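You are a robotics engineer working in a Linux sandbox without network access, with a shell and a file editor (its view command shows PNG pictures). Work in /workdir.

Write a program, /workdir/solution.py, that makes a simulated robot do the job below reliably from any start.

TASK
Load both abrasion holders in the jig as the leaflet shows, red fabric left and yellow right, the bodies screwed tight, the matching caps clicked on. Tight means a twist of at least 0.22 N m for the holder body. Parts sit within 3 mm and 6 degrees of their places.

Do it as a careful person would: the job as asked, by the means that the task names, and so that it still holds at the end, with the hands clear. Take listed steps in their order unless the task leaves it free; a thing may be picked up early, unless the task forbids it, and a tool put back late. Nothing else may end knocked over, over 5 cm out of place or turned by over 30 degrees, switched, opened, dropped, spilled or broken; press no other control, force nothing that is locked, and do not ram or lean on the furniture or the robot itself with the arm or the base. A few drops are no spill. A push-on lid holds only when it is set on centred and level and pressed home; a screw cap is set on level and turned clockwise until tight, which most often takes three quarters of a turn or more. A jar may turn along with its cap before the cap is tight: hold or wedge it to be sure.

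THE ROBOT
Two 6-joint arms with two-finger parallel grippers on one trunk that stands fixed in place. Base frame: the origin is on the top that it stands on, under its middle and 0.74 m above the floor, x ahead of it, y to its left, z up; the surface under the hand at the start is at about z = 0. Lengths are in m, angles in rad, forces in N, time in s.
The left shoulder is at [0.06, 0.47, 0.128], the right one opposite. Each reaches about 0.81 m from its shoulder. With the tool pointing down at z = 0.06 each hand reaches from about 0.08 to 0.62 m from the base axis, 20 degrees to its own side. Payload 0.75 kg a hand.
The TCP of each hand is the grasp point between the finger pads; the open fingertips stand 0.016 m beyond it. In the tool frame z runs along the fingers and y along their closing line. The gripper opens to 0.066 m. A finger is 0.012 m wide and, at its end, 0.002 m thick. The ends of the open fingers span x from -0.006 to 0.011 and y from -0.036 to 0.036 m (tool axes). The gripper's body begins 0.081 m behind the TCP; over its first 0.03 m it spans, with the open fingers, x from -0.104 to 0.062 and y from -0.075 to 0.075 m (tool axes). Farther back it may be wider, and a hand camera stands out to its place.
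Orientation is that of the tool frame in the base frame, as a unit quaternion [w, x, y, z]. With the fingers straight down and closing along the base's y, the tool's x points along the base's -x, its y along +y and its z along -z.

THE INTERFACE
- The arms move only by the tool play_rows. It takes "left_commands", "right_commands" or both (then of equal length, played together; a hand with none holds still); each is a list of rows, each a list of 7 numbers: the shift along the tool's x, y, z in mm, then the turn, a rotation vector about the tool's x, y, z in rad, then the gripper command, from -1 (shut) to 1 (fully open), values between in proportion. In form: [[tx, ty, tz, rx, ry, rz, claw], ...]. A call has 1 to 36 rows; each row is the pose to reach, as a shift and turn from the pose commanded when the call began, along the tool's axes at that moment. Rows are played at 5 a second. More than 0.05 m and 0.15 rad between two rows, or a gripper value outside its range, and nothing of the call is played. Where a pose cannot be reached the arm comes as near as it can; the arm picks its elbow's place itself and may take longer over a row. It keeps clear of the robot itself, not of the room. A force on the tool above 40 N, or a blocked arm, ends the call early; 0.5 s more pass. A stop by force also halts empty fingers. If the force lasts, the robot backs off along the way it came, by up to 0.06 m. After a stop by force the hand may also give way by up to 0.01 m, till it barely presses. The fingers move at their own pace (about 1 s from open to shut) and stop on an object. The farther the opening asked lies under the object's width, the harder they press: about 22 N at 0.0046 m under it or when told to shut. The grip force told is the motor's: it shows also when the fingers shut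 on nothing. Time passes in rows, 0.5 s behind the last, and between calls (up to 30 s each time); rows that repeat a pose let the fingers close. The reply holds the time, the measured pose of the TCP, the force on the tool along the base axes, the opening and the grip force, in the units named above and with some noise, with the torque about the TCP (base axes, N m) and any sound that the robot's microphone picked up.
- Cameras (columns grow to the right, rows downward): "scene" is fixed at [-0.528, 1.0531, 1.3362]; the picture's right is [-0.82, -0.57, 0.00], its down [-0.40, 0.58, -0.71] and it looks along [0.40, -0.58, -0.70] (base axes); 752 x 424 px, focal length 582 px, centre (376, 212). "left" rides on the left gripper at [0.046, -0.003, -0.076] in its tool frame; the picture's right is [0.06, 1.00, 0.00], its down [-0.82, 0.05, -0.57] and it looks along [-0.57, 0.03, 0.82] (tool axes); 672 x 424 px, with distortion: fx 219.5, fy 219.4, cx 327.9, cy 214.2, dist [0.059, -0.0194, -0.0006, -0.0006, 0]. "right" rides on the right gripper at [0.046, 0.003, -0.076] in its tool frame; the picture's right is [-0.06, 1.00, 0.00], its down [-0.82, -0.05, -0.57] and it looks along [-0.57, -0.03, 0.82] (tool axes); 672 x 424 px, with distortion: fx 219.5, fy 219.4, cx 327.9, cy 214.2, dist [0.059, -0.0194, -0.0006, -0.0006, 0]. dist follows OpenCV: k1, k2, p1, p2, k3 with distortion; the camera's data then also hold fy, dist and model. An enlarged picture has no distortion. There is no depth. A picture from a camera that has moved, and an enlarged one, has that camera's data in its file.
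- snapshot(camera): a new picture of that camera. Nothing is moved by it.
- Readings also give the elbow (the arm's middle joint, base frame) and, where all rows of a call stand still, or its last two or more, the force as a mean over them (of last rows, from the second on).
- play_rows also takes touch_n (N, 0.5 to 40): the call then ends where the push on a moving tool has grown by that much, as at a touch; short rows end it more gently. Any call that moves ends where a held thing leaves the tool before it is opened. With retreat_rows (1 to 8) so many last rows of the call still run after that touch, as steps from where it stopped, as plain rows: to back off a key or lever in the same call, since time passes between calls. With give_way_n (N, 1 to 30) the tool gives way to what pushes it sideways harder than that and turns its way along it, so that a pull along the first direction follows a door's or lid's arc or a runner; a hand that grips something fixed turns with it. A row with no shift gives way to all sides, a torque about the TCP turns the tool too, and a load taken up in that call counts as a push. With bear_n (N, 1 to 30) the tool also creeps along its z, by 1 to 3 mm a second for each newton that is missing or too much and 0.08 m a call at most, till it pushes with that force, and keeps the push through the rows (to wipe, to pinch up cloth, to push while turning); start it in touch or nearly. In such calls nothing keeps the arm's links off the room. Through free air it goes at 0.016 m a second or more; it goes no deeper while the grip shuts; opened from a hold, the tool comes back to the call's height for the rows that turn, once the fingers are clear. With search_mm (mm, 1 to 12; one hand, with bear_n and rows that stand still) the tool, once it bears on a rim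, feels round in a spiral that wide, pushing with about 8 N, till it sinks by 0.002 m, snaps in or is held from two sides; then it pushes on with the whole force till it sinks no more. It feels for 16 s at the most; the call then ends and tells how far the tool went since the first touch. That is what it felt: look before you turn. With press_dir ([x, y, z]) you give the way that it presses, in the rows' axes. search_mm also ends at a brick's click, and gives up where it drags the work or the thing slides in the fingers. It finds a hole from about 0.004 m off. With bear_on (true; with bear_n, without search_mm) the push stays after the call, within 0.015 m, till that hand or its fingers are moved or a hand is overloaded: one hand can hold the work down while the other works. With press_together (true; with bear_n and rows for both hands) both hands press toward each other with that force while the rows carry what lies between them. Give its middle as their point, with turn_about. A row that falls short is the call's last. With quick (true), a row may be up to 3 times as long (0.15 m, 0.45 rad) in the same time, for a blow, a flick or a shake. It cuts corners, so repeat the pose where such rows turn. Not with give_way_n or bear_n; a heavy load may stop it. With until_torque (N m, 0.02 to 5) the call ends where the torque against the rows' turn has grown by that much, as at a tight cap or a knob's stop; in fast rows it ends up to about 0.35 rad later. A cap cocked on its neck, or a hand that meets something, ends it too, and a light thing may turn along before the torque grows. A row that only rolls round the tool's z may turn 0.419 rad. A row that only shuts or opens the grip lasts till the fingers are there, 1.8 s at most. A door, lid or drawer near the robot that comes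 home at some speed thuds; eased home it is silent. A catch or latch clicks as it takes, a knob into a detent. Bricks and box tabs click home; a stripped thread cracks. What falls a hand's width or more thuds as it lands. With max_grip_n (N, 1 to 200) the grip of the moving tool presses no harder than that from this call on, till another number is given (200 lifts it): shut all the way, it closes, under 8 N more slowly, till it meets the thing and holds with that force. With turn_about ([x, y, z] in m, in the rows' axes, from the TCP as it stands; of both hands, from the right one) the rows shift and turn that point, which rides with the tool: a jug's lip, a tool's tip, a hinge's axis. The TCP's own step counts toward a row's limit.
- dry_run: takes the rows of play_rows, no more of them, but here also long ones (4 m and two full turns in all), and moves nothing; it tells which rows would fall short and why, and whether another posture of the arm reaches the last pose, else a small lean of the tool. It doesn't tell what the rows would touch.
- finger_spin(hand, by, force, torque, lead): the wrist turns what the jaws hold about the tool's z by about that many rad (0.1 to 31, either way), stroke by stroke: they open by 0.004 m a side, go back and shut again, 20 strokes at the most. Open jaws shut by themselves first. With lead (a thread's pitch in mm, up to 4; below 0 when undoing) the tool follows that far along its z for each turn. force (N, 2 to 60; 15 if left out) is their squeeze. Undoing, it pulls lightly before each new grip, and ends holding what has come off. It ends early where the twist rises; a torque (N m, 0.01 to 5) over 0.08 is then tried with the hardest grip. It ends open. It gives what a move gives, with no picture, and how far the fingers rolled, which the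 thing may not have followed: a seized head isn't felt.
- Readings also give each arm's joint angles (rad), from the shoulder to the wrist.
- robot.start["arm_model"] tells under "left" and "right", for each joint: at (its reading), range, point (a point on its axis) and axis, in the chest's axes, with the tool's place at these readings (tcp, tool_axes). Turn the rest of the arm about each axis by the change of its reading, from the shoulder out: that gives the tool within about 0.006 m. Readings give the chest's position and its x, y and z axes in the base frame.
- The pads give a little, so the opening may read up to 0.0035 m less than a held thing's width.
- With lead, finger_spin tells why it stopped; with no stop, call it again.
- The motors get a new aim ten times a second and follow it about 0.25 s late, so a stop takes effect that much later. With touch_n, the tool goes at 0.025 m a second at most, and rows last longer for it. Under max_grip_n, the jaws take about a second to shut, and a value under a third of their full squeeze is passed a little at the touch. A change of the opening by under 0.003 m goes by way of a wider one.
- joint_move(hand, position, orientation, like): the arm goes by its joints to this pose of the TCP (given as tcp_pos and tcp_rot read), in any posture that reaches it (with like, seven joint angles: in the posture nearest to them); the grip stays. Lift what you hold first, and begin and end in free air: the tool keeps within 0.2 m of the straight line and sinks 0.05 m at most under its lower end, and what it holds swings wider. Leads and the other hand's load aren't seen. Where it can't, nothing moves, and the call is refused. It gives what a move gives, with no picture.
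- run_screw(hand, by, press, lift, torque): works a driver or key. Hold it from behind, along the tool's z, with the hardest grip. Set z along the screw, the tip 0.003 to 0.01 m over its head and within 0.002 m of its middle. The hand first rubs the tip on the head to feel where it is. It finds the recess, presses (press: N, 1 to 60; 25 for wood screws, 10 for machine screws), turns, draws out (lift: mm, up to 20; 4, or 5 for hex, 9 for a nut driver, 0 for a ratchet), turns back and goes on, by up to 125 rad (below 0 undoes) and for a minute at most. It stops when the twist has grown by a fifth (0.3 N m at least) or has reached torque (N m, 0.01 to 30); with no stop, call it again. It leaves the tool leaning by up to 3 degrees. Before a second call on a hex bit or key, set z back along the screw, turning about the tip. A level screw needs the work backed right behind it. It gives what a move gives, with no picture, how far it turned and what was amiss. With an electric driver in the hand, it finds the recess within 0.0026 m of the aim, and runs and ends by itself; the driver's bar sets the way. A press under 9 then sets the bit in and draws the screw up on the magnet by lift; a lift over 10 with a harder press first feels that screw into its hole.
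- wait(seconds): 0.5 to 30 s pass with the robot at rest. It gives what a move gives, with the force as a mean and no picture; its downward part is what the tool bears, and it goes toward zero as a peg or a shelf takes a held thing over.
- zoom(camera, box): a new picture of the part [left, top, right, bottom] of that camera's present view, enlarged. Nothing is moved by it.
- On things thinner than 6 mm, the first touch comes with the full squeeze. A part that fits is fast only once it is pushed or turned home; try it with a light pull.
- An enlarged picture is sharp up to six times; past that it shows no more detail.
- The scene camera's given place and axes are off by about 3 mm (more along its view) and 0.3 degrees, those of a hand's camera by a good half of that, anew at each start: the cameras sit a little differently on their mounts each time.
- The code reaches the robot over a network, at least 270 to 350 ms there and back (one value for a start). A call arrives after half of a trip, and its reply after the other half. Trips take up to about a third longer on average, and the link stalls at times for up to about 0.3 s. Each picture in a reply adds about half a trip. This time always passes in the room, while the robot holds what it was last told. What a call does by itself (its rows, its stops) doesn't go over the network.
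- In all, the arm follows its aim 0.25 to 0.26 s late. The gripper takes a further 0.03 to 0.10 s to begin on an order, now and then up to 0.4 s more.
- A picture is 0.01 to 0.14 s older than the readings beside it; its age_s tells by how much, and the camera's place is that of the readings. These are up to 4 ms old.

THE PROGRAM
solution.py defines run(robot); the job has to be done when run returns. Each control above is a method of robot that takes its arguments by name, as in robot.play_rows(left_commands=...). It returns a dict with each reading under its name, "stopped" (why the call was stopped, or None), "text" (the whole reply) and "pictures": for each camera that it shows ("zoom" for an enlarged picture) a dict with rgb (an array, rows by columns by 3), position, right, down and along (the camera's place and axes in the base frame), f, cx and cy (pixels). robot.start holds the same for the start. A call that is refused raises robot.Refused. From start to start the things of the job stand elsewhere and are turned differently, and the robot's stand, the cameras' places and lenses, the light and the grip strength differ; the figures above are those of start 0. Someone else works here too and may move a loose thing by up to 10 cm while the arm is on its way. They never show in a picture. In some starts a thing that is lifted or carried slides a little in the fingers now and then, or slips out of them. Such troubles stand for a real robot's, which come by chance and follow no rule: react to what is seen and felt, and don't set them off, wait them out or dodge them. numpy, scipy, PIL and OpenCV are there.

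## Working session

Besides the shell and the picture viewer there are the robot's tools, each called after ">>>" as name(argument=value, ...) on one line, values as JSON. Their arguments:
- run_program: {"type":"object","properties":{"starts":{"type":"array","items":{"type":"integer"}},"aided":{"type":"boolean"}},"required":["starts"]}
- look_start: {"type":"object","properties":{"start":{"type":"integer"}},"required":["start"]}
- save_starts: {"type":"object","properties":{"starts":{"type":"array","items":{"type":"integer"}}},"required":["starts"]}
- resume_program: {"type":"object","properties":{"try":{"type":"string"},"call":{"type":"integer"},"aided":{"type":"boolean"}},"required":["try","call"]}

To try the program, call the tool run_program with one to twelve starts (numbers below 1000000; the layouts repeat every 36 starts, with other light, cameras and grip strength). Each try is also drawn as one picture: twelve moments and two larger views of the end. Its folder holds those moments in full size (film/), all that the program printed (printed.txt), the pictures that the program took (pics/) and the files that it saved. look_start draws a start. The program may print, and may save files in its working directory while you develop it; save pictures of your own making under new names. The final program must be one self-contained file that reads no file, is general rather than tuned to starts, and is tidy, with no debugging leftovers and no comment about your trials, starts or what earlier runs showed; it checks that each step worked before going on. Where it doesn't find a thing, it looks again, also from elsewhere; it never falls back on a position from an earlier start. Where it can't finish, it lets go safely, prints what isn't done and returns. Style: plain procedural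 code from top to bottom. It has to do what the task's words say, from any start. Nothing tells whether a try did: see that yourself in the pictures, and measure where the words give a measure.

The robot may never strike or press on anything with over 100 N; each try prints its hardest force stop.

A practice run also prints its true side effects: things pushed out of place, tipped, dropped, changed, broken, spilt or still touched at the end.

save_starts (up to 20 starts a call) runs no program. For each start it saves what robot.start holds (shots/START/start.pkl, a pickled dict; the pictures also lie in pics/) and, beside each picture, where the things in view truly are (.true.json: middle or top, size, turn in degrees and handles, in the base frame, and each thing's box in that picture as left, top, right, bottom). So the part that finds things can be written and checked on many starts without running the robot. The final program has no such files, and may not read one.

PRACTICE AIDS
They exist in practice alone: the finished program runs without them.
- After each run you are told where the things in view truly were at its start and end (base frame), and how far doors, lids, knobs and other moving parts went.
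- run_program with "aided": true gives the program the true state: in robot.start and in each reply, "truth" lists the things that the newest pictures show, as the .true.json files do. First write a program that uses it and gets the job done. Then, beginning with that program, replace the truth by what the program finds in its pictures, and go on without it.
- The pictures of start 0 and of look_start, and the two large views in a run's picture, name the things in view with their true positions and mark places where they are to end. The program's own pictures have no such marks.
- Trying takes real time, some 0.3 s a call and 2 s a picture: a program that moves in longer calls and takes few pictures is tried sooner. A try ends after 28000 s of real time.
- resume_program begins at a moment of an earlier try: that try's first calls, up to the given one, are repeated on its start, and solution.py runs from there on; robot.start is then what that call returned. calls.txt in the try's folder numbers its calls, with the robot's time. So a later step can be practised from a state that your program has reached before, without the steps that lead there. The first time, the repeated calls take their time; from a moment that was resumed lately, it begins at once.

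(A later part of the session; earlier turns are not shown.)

>>> run_program(starts=[38,40,41,42,44,45,46,47,48,49], aided=true)

```text
start 38: the program ran to its end; ended at 361 s after 166 calls; force stops 0; side effects: none; picture: runs/024_start38/film.png
truly, at the start (base frame, m): ring nut middle [0.351, 0.218, 0.007], turned 81.0 degrees; red fabric disc middle [0.361, -0.188, 0.02], turned 87.0 degrees; foam disc middle [0.362, 0.075, 0.021], turned 90.0 degrees; steel insert middle [0.147, 0.013, 0.009], turned -174.0 degrees; spindle middle [0.362, -0.064, 0.051], turned 90.0 degrees; loading weight middle [0.301, 0.33, 0.012], turned -18.0 degrees; ring nut middle [0.244, -0.564, 0.007], turned -153.0 degrees; yellow fabric disc middle [0.363, 0.015, 0.02], turned 89.0 degrees; foam disc middle [0.362, -0.255, 0.021], turned 90.0 degrees; steel insert middle [0.272, -0.43, 0.009], turned 101.0 degrees; spindle middle [0.362, -0.116, 0.051], turned 90.0 degrees; loading weight middle [0.492, -0.366, 0.012], turned -118.0 degrees; holder body middle [0.206, 0.187, 0.021], turned 140.0 degrees; red marker cap middle [0.226, -0.232, 0.008], turned -154.0 degrees; holder body middle [0.366, -0.535, 0.021], turned -164.0 degrees; yellow marker cap middle [0.106, 0.128, 0.008], turned 86.0 degrees
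truly, at the end (base frame, m): ring nut middle [0.262, -0.04, 0.015], turned 90.0 degrees; red fabric disc middle [0.263, -0.041, 0.012], turned -16.0 degrees; foam disc middle [0.362, 0.075, 0.021], turned 90.0 degrees; steel insert middle [0.147, 0.013, 0.009], turned -174.0 degrees; spindle middle [0.362, -0.064, 0.051], turned 90.0 degrees; loading weight middle [0.301, 0.33, 0.012], turned -18.0 degrees; ring nut middle [0.262, -0.14, 0.015], turned -30.0 degrees; yellow fabric disc middle [0.262, -0.141, 0.012], turned 52.0 degrees; foam disc middle [0.362, -0.255, 0.021], turned 90.0 degrees; steel insert middle [0.272, -0.43, 0.009], turned 101.0 degrees; spindle middle [0.362, -0.116, 0.051], turned 90.0 degrees; loading weight middle [0.492, -0.366, 0.012], turned -118.0 degrees; red marker cap middle [0.226, -0.232, 0.008], turned -154.0 degrees; holder body middle [0.366, -0.535, 0.021], turned -164.0 degrees
Not done in the red holder: foam, insert, body, spindle, weight, red cap
Not done in the yellow holder: foam, insert, body, spindle, weight, yellow cap
t 361.1 cpu 40 MB 421 [2, 2] ['offset 0.45 220', 'offset 0.0 192']

start 40: the program ran to its end; ended at 445 s after 201 calls; force stops 0; side effects: none; picture: runs/024_start40/film.png
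truly, at the start (base frame, m): ring nut middle [0.112, 0.093, 0.007], turned -80.0 degrees; red fabric disc middle [0.364, -0.141, 0.02], turned 89.0 degrees; foam disc middle [0.366, 0.121, 0.021], turned 90.0 degrees; steel insert middle [0.248, 0.16, 0.009], turned -87.0 degrees; spindle middle [0.362, -0.014, 0.051], turned 90.0 degrees; loading weight middle [0.251, 0.279, 0.012], turned -78.0 degrees; ring nut middle [0.284, -0.217, 0.007], turned -110.0 degrees; yellow fabric disc middle [0.362, 0.055, 0.02], turned 90.0 degrees; foam disc middle [0.362, -0.205, 0.021], turned 90.0 degrees; steel insert middle [0.196, -0.426, 0.009], turned 167.0 degrees; spindle middle [0.362, -0.066, 0.051], turned 90.0 degrees; loading weight middle [0.428, -0.311, 0.012], turned -8.0 degrees; holder body middle [0.158, 0.274, 0.021], turned 64.0 degrees; red marker cap middle [0.137, -0.143, 0.008], turned -99.0 degrees; holder body middle [0.372, -0.506, 0.021], turned -1.0 degrees; yellow marker cap middle [0.126, -0.017, 0.008], turned 174.0 degrees
truly, at the end (base frame, m): ring nut middle [0.262, 0.01, 0.015], turned -90.0 degrees; red fabric disc middle [0.262, 0.009, 0.012], turned -52.0 degrees; foam disc middle [0.366, 0.121, 0.021], turned 90.0 degrees; steel insert middle [0.248, 0.16, 0.009], turned -87.0 degrees; spindle middle [0.362, -0.014, 0.051], turned 90.0 degrees; loading weight middle [0.251, 0.279, 0.012], turned -78.0 degrees; ring nut middle [0.262, -0.09, 0.015], turned -90.0 degrees; yellow fabric disc middle [0.262, -0.09, 0.012], turned 38.0 degrees; foam disc middle [0.362, -0.205, 0.021], turned 90.0 degrees; steel insert middle [0.196, -0.426, 0.009], turned 167.0 degrees; spindle middle [0.362, -0.066, 0.051], turned 90.0 degrees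; loading weight middle [0.428, -0.311, 0.012], turned -8.0 degrees; holder body middle [0.158, 0.274, 0.021], turned 64.0 degrees; red marker cap middle [0.137, -0.143, 0.008], turned -99.0 degrees; holder body middle [0.372, -0.506, 0.021], turned -1.0 degrees; yellow marker cap middle [0.173, 0.038, 0.008], turned 170.0 degrees
Not done in the red holder: foam, insert, body, spindle, weight, red cap
Not done in the yellow holder: foam, insert, body, spindle, weight, yellow cap
t 445.1 cpu 47 MB 436 [2, 2] ['offset 0.45 5', 'offset 0.0 78']

start 41: the program ran to its end; ended at 417 s after 188 calls; force stops 0; side effects: none; picture: runs/024_start41/film.png
truly, at the start (base frame, m): ring nut middle [0.134, 0.111, 0.007], turned 44.0 degrees; red fabric disc middle [0.362, -0.135, 0.02], turned 90.0 degrees; foam disc middle [0.362, 0.125, 0.021], turned 90.0 degrees; steel insert middle [0.425, 0.041, 0.009], turned 145.0 degrees; spindle middle [0.362, -0.014, 0.051], turned 90.0 degrees; loading weight middle [0.236, 0.329, 0.012], turned 32.0 degrees; ring nut middle [0.23, -0.304, 0.007], turned 103.0 degrees; yellow fabric disc middle [0.362, 0.055, 0.02], turned 90.0 degrees; foam disc middle [0.362, -0.205, 0.021], turned 90.0 degrees; steel insert middle [0.305, -0.158, 0.009], turned 90.0 degrees; spindle middle [0.362, -0.066, 0.051], turned 90.0 degrees; loading weight middle [0.217, -0.402, 0.012], turned -175.0 degrees; holder body middle [0.345, 0.291, 0.021], turned -142.0 degrees; red marker cap middle [0.239, -0.183, 0.008], turned -80.0 degrees; holder body middle [0.429, -0.335, 0.021], turned 162.0 degrees; yellow marker cap middle [0.152, -0.097, 0.008], turned 104.0 degrees
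truly, at the end (base frame, m): ring nut middle [0.262, 0.01, 0.015], turned 30.0 degrees; red fabric disc middle [0.262, 0.009, 0.012], turned -33.0 degrees; foam disc middle [0.362, 0.125, 0.021], turned 90.0 degrees; steel insert middle [0.425, 0.041, 0.009], turned 145.0 degrees; spindle middle [0.362, -0.014, 0.051], turned 90.0 degrees; loading weight middle [0.236, 0.329, 0.012], turned 32.0 degrees; ring nut middle [0.262, -0.09, 0.015], turned 90.0 degrees; yellow fabric disc middle [0.262, -0.091, 0.012], turned 40.0 degrees; foam disc middle [0.362, -0.205, 0.021], turned 90.0 degrees; steel insert middle [0.305, -0.158, 0.009], turned 90.0 degrees; spindle middle [0.362, -0.066, 0.051], turned 90.0 degrees; loading weight middle [0.217, -0.402, 0.012], turned -175.0 degrees; holder body middle [0.345, 0.291, 0.021], turned -142.0 degrees; red marker cap middle [0.239, -0.183, 0.008], turned -80.0 degrees; holder body middle [0.429, -0.335, 0.021], turned 162.0 degrees; yellow marker cap middle [0.152, -0.097, 0.008], turned 104.0 degrees
Not done in the red holder: foam, insert, body, spindle, weight, red cap
Not done in the yellow holder: foam, insert, body, spindle, weight, yellow cap
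t 416.8 cpu 54 MB 435 [2, 2] ['the nut is not where it was', 'offset 0.45 348', 'offset 0.0 226']

start 42: the program ran to its end; ended at 371 s after 171 calls; force stops 0; side effects: none; picture: runs/024_start42/film.png
truly, at the start (base frame, m): ring nut middle [0.262, 0.443, 0.007], turned -147.0 degrees; red fabric disc middle [0.362, -0.017, 0.016], turned 89.0 degrees; foam disc middle [0.362, 0.225, 0.021], turned 90.0 degrees; steel insert middle [0.097, 0.279, 0.009], turned 32.0 degrees; spindle middle [0.362, 0.086, 0.051], turned 90.0 degrees; loading weight middle [0.206, 0.314, 0.012], turned 176.0 degrees; ring nut middle [0.118, 0.036, 0.007], turned -147.0 degrees; yellow fabric disc middle [0.362, 0.155, 0.02], turned 90.0 degrees; foam disc middle [0.359, -0.081, 0.015], turned 84.0 degrees; steel insert middle [0.252, -0.165, 0.009], turned 56.0 degrees; spindle middle [0.362, 0.034, 0.051], turned 90.0 degrees; loading weight middle [0.395, -0.192, 0.012], turned 114.0 degrees; holder body middle [0.297, 0.302, 0.021], turned -18.0 degrees; red marker cap middle [0.224, -0.081, 0.008], turned 89.0 degrees; holder body middle [0.271, -0.347, 0.021], turned 166.0 degrees; yellow marker cap middle [0.125, 0.224, 0.008], turned -169.0 degrees
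truly, at the end (base frame, m): ring nut middle [0.262, 0.11, 0.015], turned 150.0 degrees; red fabric disc middle [0.261, 0.111, 0.012], turned 110.0 degrees; foam disc middle [0.362, 0.225, 0.021], turned 90.0 degrees; steel insert middle [0.097, 0.279, 0.009], turned 32.0 degrees; spindle middle [0.362, 0.086, 0.051], turned 90.0 degrees; loading weight middle [0.212, 0.225, 0.012], turned -175.0 degrees; ring nut middle [0.262, 0.01, 0.015], turned -150.0 degrees; yellow fabric disc middle [0.263, 0.011, 0.012], turned -169.0 degrees; foam disc middle [0.359, -0.081, 0.015], turned 84.0 degrees; steel insert middle [0.252, -0.165, 0.009], turned 56.0 degrees; spindle middle [0.362, 0.034, 0.051], turned 90.0 degrees; loading weight middle [0.395, -0.192, 0.012], turned 114.0 degrees; holder body middle [0.297, 0.302, 0.021], turned -18.0 degrees; red marker cap middle [0.224, -0.081, 0.008], turned 89.0 degrees; holder body middle [0.271, -0.347, 0.021], turned 166.0 degrees; yellow marker cap middle [0.125, 0.224, 0.008], turned -169.0 degrees
Not done in the red holder: foam, insert, body, spindle, weight, red cap
Not done in the yellow holder: foam, insert, body, spindle, weight, yellow cap
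t 371.2 cpu 48 MB 432 [2, 2] ['offset 0.45 193', 'offset 0.0 25']

start 44: the program ran to its end; ended at 367 s after 168 calls; force stops 0; side effects: none; picture: runs/024_start44/film.png
truly, at the start (base frame, m): ring nut middle [0.071, 0.177, 0.007], turned 140.0 degrees; red fabric disc middle [0.36, -0.138, 0.02], turned 87.0 degrees; foam disc middle [0.366, 0.133, 0.021], turned 90.0 degrees; steel insert middle [0.273, 0.199, 0.009], turned 32.0 degrees; spindle middle [0.362, -0.014, 0.051], turned 90.0 degrees; loading weight middle [0.147, 0.011, 0.012], turned -163.0 degrees; ring nut middle [0.132, -0.21, 0.007], turned 138.0 degrees; yellow fabric disc middle [0.361, 0.065, 0.02], turned 93.0 degrees; foam disc middle [0.362, -0.205, 0.021], turned 90.0 degrees; steel insert middle [0.04, -0.255, 0.009], turned -39.0 degrees; spindle middle [0.362, -0.066, 0.051], turned 90.0 degrees; loading weight middle [0.225, -0.376, 0.012], turned 1.0 degrees; holder body middle [0.049, 0.319, 0.021], turned 111.0 degrees; red marker cap middle [0.234, -0.319, 0.008], turned 149.0 degrees; holder body middle [0.346, -0.319, 0.021], turned 15.0 degrees; yellow marker cap middle [0.448, 0.153, 0.008], turned -57.0 degrees
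truly, at the end (base frame, m): ring nut middle [0.262, 0.01, 0.015], turned -150.0 degrees; red fabric disc middle [0.262, 0.009, 0.012], turned -17.0 degrees; foam disc middle [0.366, 0.133, 0.021], turned 90.0 degrees; steel insert middle [0.273, 0.199, 0.009], turned 32.0 degrees; spindle middle [0.362, -0.014, 0.051], turned 90.0 degrees; loading weight middle [0.147, 0.011, 0.012], turned -163.0 degrees; ring nut middle [0.262, -0.09, 0.015], turned 90.0 degrees; yellow fabric disc middle [0.262, -0.09, 0.012], turned 86.0 degrees; foam disc middle [0.362, -0.205, 0.021], turned 90.0 degrees; steel insert middle [0.04, -0.255, 0.009], turned -39.0 degrees; spindle middle [0.362, -0.066, 0.051], turned 90.0 degrees; loading weight middle [0.225, -0.376, 0.012], turned 1.0 degrees; holder body middle [0.049, 0.319, 0.021], turned 111.0 degrees; red marker cap middle [0.234, -0.319, 0.008], turned 149.0 degrees; holder body middle [0.346, -0.319, 0.021], turned 15.0 degrees; yellow marker cap middle [0.448, 0.153, 0.008], turned -57.0 degrees
Not done in the red holder: foam, insert, body, spindle, weight, red cap
Not done in the yellow holder: foam, insert, body, spindle, weight, yellow cap
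t 366.8 cpu 42 MB 437 [2, 2] ['offset 0.45 34', 'offset 0.0 194']

start 45: the program ran to its end; ended at 770 s after 313 calls; force stops 0; side effects: none; picture: runs/024_start45/film.png
truly, at the start (base frame, m): ring nut middle [0.285, 0.204, 0.007], turned 140.0 degrees; red fabric disc middle [0.362, -0.035, 0.02], turned 90.0 degrees; foam disc middle [0.358, 0.215, 0.021], turned 91.0 degrees; steel insert middle [0.414, 0.388, 0.009], turned 36.0 degrees; spindle middle [0.362, 0.086, 0.051], turned 90.0 degrees; loading weight middle [0.376, 0.464, 0.012], turned -160.0 degrees; ring nut middle [0.275, -0.339, 0.007], turned 89.0 degrees; yellow fabric disc middle [0.361, 0.159, 0.02], turned 91.0 degrees; foam disc middle [0.362, -0.105, 0.021], turned 90.0 degrees; steel insert middle [0.365, -0.202, 0.009], turned 138.0 degrees; spindle middle [0.362, 0.034, 0.051], turned 90.0 degrees; loading weight middle [0.112, 0.055, 0.012], turned -81.0 degrees; holder body middle [0.294, 0.292, 0.021], turned 102.0 degrees; red marker cap middle [0.336, -0.306, 0.008], turned -51.0 degrees; holder body middle [0.243, -0.238, 0.021], turned -121.0 degrees; yellow marker cap middle [0.42, 0.253, 0.008], turned -143.0 degrees
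truly, at the end (base frame, m): ring nut middle [0.262, 0.111, 0.015], turned -150.0 degrees; red fabric disc middle [0.262, 0.111, 0.012], turned 41.0 degrees; foam disc middle [0.358, 0.215, 0.021], turned 91.0 degrees; steel insert middle [0.414, 0.388, 0.009], turned 36.0 degrees; spindle middle [0.362, 0.086, 0.051], turned 90.0 degrees; loading weight middle [0.376, 0.464, 0.012], turned -160.0 degrees; ring nut middle [0.262, 0.01, 0.015], turned 150.0 degrees; yellow fabric disc middle [0.262, 0.011, 0.012], turned -129.0 degrees; foam disc middle [0.362, -0.105, 0.021], turned 90.0 degrees; steel insert middle [0.365, -0.202, 0.009], turned 138.0 degrees; spindle middle [0.362, 0.034, 0.051], turned 90.0 degrees; loading weight middle [0.112, 0.055, 0.012], turned -81.0 degrees; holder body middle [0.294, 0.292, 0.021], turned 102.0 degrees; red marker cap middle [0.336, -0.306, 0.008], turned -51.0 degrees; holder body middle [0.243, -0.238, 0.021], turned -121.0 degrees; yellow marker cap middle [0.42, 0.253, 0.008], turned -143.0 degrees
Not done in the red holder: foam, insert, body, spindle, weight, red cap
Not done in the yellow holder: foam, insert, body, spindle, weight, yellow cap
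t 769.7 cpu 141 MB 422 [2, 2] ['offset 0.45 105', 'offset 0.0 305', 'the yellow fabric does not sit as it should', 'the yellow fabric does not get to a hand that c']

start 46: the program ran to its end; ended at 348 s after 160 calls; force stops 0; side effects: none; picture: runs/024_start46/film.png
truly, at the start (base frame, m): ring nut middle [0.257, 0.521, 0.007], turned -129.0 degrees; red fabric disc middle [0.36, -0.028, 0.02], turned 93.0 degrees; foam disc middle [0.362, 0.225, 0.021], turned 90.0 degrees; steel insert middle [0.358, 0.35, 0.009], turned -54.0 degrees; spindle middle [0.362, 0.086, 0.051], turned 90.0 degrees; loading weight middle [0.289, 0.221, 0.012], turned -78.0 degrees; ring nut middle [0.189, -0.357, 0.007], turned -122.0 degrees; yellow fabric disc middle [0.359, 0.158, 0.02], turned 92.0 degrees; foam disc middle [0.362, -0.105, 0.021], turned 90.0 degrees; steel insert middle [0.151, -0.136, 0.009], turned -102.0 degrees; spindle middle [0.362, 0.034, 0.051], turned 90.0 degrees; loading weight middle [0.312, -0.325, 0.012], turned -111.0 degrees; holder body middle [0.086, 0.168, 0.021], turned -102.0 degrees; red marker cap middle [0.319, -0.162, 0.008], turned 135.0 degrees; holder body middle [0.234, -0.18, 0.021], turned -78.0 degrees; yellow marker cap middle [0.164, 0.325, 0.008], turned -16.0 degrees
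truly, at the end (base frame, m): ring nut middle [0.262, 0.11, 0.015], turned 150.0 degrees; red fabric disc middle [0.262, 0.11, 0.012], turned -7.0 degrees; foam disc middle [0.362, 0.225, 0.021], turned 90.0 degrees; steel insert middle [0.358, 0.35, 0.009], turned -54.0 degrees; spindle middle [0.362, 0.086, 0.051], turned 90.0 degrees; loading weight middle [0.289, 0.221, 0.012], turned -78.0 degrees; ring nut middle [0.262, 0.01, 0.015], turned -90.0 degrees; yellow fabric disc middle [0.262, 0.01, 0.012], turned -167.0 degrees; foam disc middle [0.362, -0.105, 0.021], turned 90.0 degrees; steel insert middle [0.151, -0.136, 0.009], turned -102.0 degrees; spindle middle [0.362, 0.034, 0.051], turned 90.0 degrees; loading weight middle [0.312, -0.325, 0.012], turned -111.0 degrees; holder body middle [0.086, 0.168, 0.021], turned -102.0 degrees; red marker cap middle [0.319, -0.162, 0.008], turned 135.0 degrees; holder body middle [0.234, -0.18, 0.021], turned -78.0 degrees; yellow marker cap middle [0.164, 0.325, 0.008], turned -16.0 degrees
Not done in the red holder: foam, insert, body, spindle, weight, red cap
Not done in the yellow holder: foam, insert, body, spindle, weight, yellow cap
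t 347.6 cpu 45 MB 436 [2, 2] ['offset 0.45 128', 'offset 0.0 163']

start 47: the program ran to its end; ended at 623 s after 246 calls; force stops 0; side effects: none; picture: runs/024_start47/film.png
truly, at the start (base frame, m): ring nut middle [0.175, -0.123, 0.007], turned -82.0 degrees; red fabric disc middle [0.36, -0.138, 0.02], turned 89.0 degrees; foam disc middle [0.362, 0.126, 0.021], turned 89.0 degrees; steel insert middle [0.255, 0.181, 0.009], turned -92.0 degrees; spindle middle [0.362, -0.014, 0.051], turned 90.0 degrees; loading weight middle [0.128, 0.035, 0.012], turned -46.0 degrees; ring nut middle [0.192, -0.471, 0.007], turned 144.0 degrees; yellow fabric disc middle [0.363, 0.041, 0.018], turned 85.0 degrees; foam disc middle [0.36, -0.194, 0.021], turned 94.0 degrees; steel insert middle [0.177, -0.31, 0.009], turned -155.0 degrees; spindle middle [0.362, -0.066, 0.051], turned 90.0 degrees; loading weight middle [0.413, -0.462, 0.012], turned -136.0 degrees; holder body middle [0.184, 0.142, 0.021], turned -100.0 degrees; red marker cap middle [0.486, -0.298, 0.008], turned -25.0 degrees; holder body middle [0.138, -0.227, 0.021], turned -100.0 degrees; yellow marker cap middle [0.491, 0.221, 0.008], turned -27.0 degrees
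truly, at the end (base frame, m): ring nut middle [0.262, 0.011, 0.015], turned -150.0 degrees; red fabric disc middle [0.263, 0.011, 0.012], turned -51.0 degrees; foam disc middle [0.362, 0.126, 0.021], turned 89.0 degrees; steel insert middle [0.255, 0.181, 0.009], turned -92.0 degrees; spindle middle [0.362, -0.014, 0.051], turned 90.0 degrees; loading weight middle [0.128, 0.035, 0.012], turned -46.0 degrees; ring nut middle [0.262, -0.09, 0.015], turned -90.0 degrees; yellow fabric disc middle [0.262, -0.09, 0.012], turned 62.0 degrees; foam disc middle [0.36, -0.194, 0.021], turned 94.0 degrees; steel insert middle [0.177, -0.31, 0.009], turned -155.0 degrees; spindle middle [0.362, -0.066, 0.051], turned 90.0 degrees; loading weight middle [0.413, -0.462, 0.012], turned -136.0 degrees; holder body middle [0.184, 0.142, 0.021], turned -100.0 degrees; red marker cap middle [0.486, -0.298, 0.008], turned -25.0 degrees; holder body middle [0.138, -0.227, 0.021], turned -100.0 degrees; yellow marker cap middle [0.491, 0.221, 0.008], turned -27.0 degrees
Not done in the red holder: foam, insert, body, spindle, weight, red cap
Not done in the yellow holder: foam, insert, body, spindle, weight, yellow cap
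t 622.9 cpu 127 MB 531 [2, 2] ['the red fabric cannot be gripped as it lies', 'the red fabric cannot be gripped as it lies', 'offset 0.45 72', 'offset 0.0 189']

start 48: the program ran to its end; ended at 1821 s after 703 calls; force stops 0; side effects: none; picture: runs/024_start48/film.png
truly, at the start (base frame, m): ring nut middle [0.168, 0.129, 0.007], turned -173.0 degrees; red fabric disc middle [0.361, -0.122, 0.018], turned 84.0 degrees; foam disc middle [0.367, 0.131, 0.021], turned 89.0 degrees; steel insert middle [0.258, 0.117, 0.009], turned -75.0 degrees; spindle middle [0.362, -0.014, 0.051], turned 90.0 degrees; loading weight middle [0.199, 0.349, 0.012], turned -126.0 degrees; ring nut middle [0.096, -0.297, 0.007], turned 8.0 degrees; yellow fabric disc middle [0.362, 0.055, 0.02], turned 90.0 degrees; foam disc middle [0.36, -0.206, 0.021], turned 86.0 degrees; steel insert middle [0.229, -0.298, 0.009], turned -61.0 degrees; spindle middle [0.362, -0.066, 0.051], turned 90.0 degrees; loading weight middle [0.134, -0.083, 0.012], turned -106.0 degrees; holder body middle [0.445, 0.146, 0.021], turned -162.0 degrees; red marker cap middle [0.42, -0.192, 0.008], turned -2.0 degrees; holder body middle [0.137, -0.164, 0.021], turned 71.0 degrees; yellow marker cap middle [0.315, 0.019, 0.008], turned 85.0 degrees
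truly, at the end (base frame, m): ring nut middle [0.262, 0.01, 0.015], turned 150.0 degrees; red fabric disc middle [0.262, 0.011, 0.012], turned 105.0 degrees; foam disc middle [0.367, 0.131, 0.021], turned 89.0 degrees; steel insert middle [0.258, 0.117, 0.009], turned -75.0 degrees; spindle middle [0.362, -0.014, 0.051], turned 90.0 degrees; loading weight middle [0.199, 0.349, 0.012], turned -126.0 degrees; ring nut middle [0.262, -0.09, 0.015], turned -29.0 degrees; yellow fabric disc middle [0.262, -0.09, 0.012], turned 31.0 degrees; foam disc middle [0.36, -0.206, 0.021], turned 86.0 degrees; steel insert middle [0.229, -0.298, 0.009], turned -61.0 degrees; spindle middle [0.362, -0.066, 0.051], turned 90.0 degrees; loading weight middle [0.134, -0.083, 0.012], turned -106.0 degrees; holder body middle [0.445, 0.146, 0.021], turned -162.0 degrees; holder body middle [0.137, -0.164, 0.021], turned 71.0 degrees; yellow marker cap middle [0.315, 0.019, 0.008], turned 85.0 degrees; sieve cover middle [0.202, 0.745, 0.014], turned -90.0 degrees
Not done in the red holder: foam, insert, body, spindle, weight, red cap
Not done in the yellow holder: foam, insert, body, spindle, weight, yellow cap
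t 1820.4 cpu 399 MB 459 [2, 2] ['offset 0.45 102', 'the red fabric does not sit as it should', 'the red fabric does not get to a hand that can ', 'the red fabric does not get to a hand that can ', 'the red fabric does not get to a hand that can ', 'the red fabric does not get to a hand that can ', 'offset 0.0 9']

start 49: the program ran to its end; ended at 384 s after 176 calls; force stops 0; side effects: none; picture: runs/024_start49/film.png
truly, at the start (base frame, m): ring nut middle [0.113, 0.02, 0.007], turned 64.0 degrees; red fabric disc middle [0.364, -0.02, 0.017], turned 98.0 degrees; foam disc middle [0.362, 0.21, 0.018], turned 82.0 degrees; steel insert middle [0.416, 0.392, 0.009], turned -34.0 degrees; spindle middle [0.362, 0.086, 0.051], turned 90.0 degrees; loading weight middle [0.386, 0.301, 0.012], turned 161.0 degrees; ring nut middle [0.058, -0.144, 0.007], turned -1.0 degrees; yellow fabric disc middle [0.362, 0.155, 0.02], turned 90.0 degrees; foam disc middle [0.362, -0.105, 0.021], turned 90.0 degrees; steel insert middle [0.274, -0.404, 0.009], turned 39.0 degrees; spindle middle [0.362, 0.034, 0.051], turned 90.0 degrees; loading weight middle [0.298, -0.279, 0.012], turned -4.0 degrees; holder body middle [0.28, 0.422, 0.021], turned 154.0 degrees; red marker cap middle [0.419, 0.062, 0.008], turned 32.0 degrees; holder body middle [0.244, -0.137, 0.021], turned 167.0 degrees; yellow marker cap middle [0.128, 0.235, 0.008], turned 115.0 degrees
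truly, at the end (base frame, m): ring nut middle [0.262, 0.111, 0.015], turned 30.0 degrees; red fabric disc middle [0.262, 0.111, 0.012], turned 120.0 degrees; foam disc middle [0.362, 0.21, 0.018], turned 82.0 degrees; steel insert middle [0.416, 0.392, 0.009], turned -34.0 degrees; spindle middle [0.362, 0.086, 0.051], turned 90.0 degrees; loading weight middle [0.386, 0.301, 0.012], turned 161.0 degrees; ring nut middle [0.262, 0.01, 0.015], turned -90.0 degrees; yellow fabric disc middle [0.262, 0.01, 0.012], turned -162.0 degrees; foam disc middle [0.362, -0.105, 0.021], turned 90.0 degrees; steel insert middle [0.274, -0.404, 0.009], turned 39.0 degrees; spindle middle [0.362, 0.034, 0.051], turned 90.0 degrees; loading weight middle [0.298, -0.279, 0.012], turned -4.0 degrees; holder body middle [0.28, 0.422, 0.021], turned 154.0 degrees; red marker cap middle [0.419, 0.062, 0.008], turned 32.0 degrees; holder body middle [0.244, -0.137, 0.021], turned 167.0 degrees; yellow marker cap middle [0.128, 0.235, 0.008], turned 115.0 degrees
Not done in the red holder: foam, insert, body, spindle, weight, red cap
Not done in the yellow holder: foam, insert, body, spindle, weight, yellow cap
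t 384.1 cpu 46 MB 437 [2, 2] ['offset 0.45 72', 'offset 0.0 227']
```

```bash
cd /workdir; ls; ls runs | tail -30; wc -l dev/*.py
```

```text
dev
pics
runs
shots
solution.py
start0
021_start16
021_start18
021_start19
021_start36
021_start37
021_start39
021_start4
021_start43
021_start50
022_start11
022_start4
022_start43
023_start13
023_start15
023_start16
023_start18
023_start19
023_start36
023_start37
023_start39
024_start38
024_start40
024_start41
024_start42
024_start44
024_start45
024_start46
024_start47
024_start48
024_start49
    36 dev/base0.py
    17 dev/build.py
    35 dev/bundle.py
    46 dev/cal1.py
    12 dev/cal2.py
    20 dev/cal3.py
    35 dev/cal4.py
    27 dev/dbg.py
    22 dev/e1.py
    31 dev/e2.py
    23 dev/e3.py
    38 dev/e4.py
    23 dev/e5.py
    17 dev/e5run.py
     7 dev/e6.py
    27 dev/e6run.py
     7 dev/e7.py
    29 dev/e7run.py
    27 dev/e8run.py
     8 dev/ed.py
    42 dev/fing.py
    39 dev/fing2.py
    29 dev/kin0.py
    24 dev/lay.py
    10 dev/ld.py
    34 dev/mkheld.py
    27 dev/off.py
   329 dev/p1.py
   276 dev/p2a.py
   213 dev/p2b.py
   243 dev/p2c.py
   138 dev/p2d.py
   323 dev/p3a.py
   768 dev/p3b.py
    28 dev/prof.py
    35 dev/secfit.py
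    21 dev/show.py
    14 dev/slim.py
    16 dev/t1.py
     9 dev/t10.py
    16 dev/t11.py
    25 dev/t12.py
    23 dev/t13.py
    11 dev/t14.py
    25 dev/t15.py
    25 dev/t16.py
     9 dev/t17.py
    20 dev/t18.py
     9 dev/t19.py
     6 dev/t2.py
    13 dev/t3.py
    15 dev/t4.py
    23 dev/t5.py
    11 dev/t6.py
    25 dev/t7.py
    25 dev/t8.py
    14 dev/t9.py
    10 dev/undefined.py
    12 dev/v1.py
    59 dev/vis0.py
    28 dev/x1.py
    29 dev/x2.py
  3538 total
```

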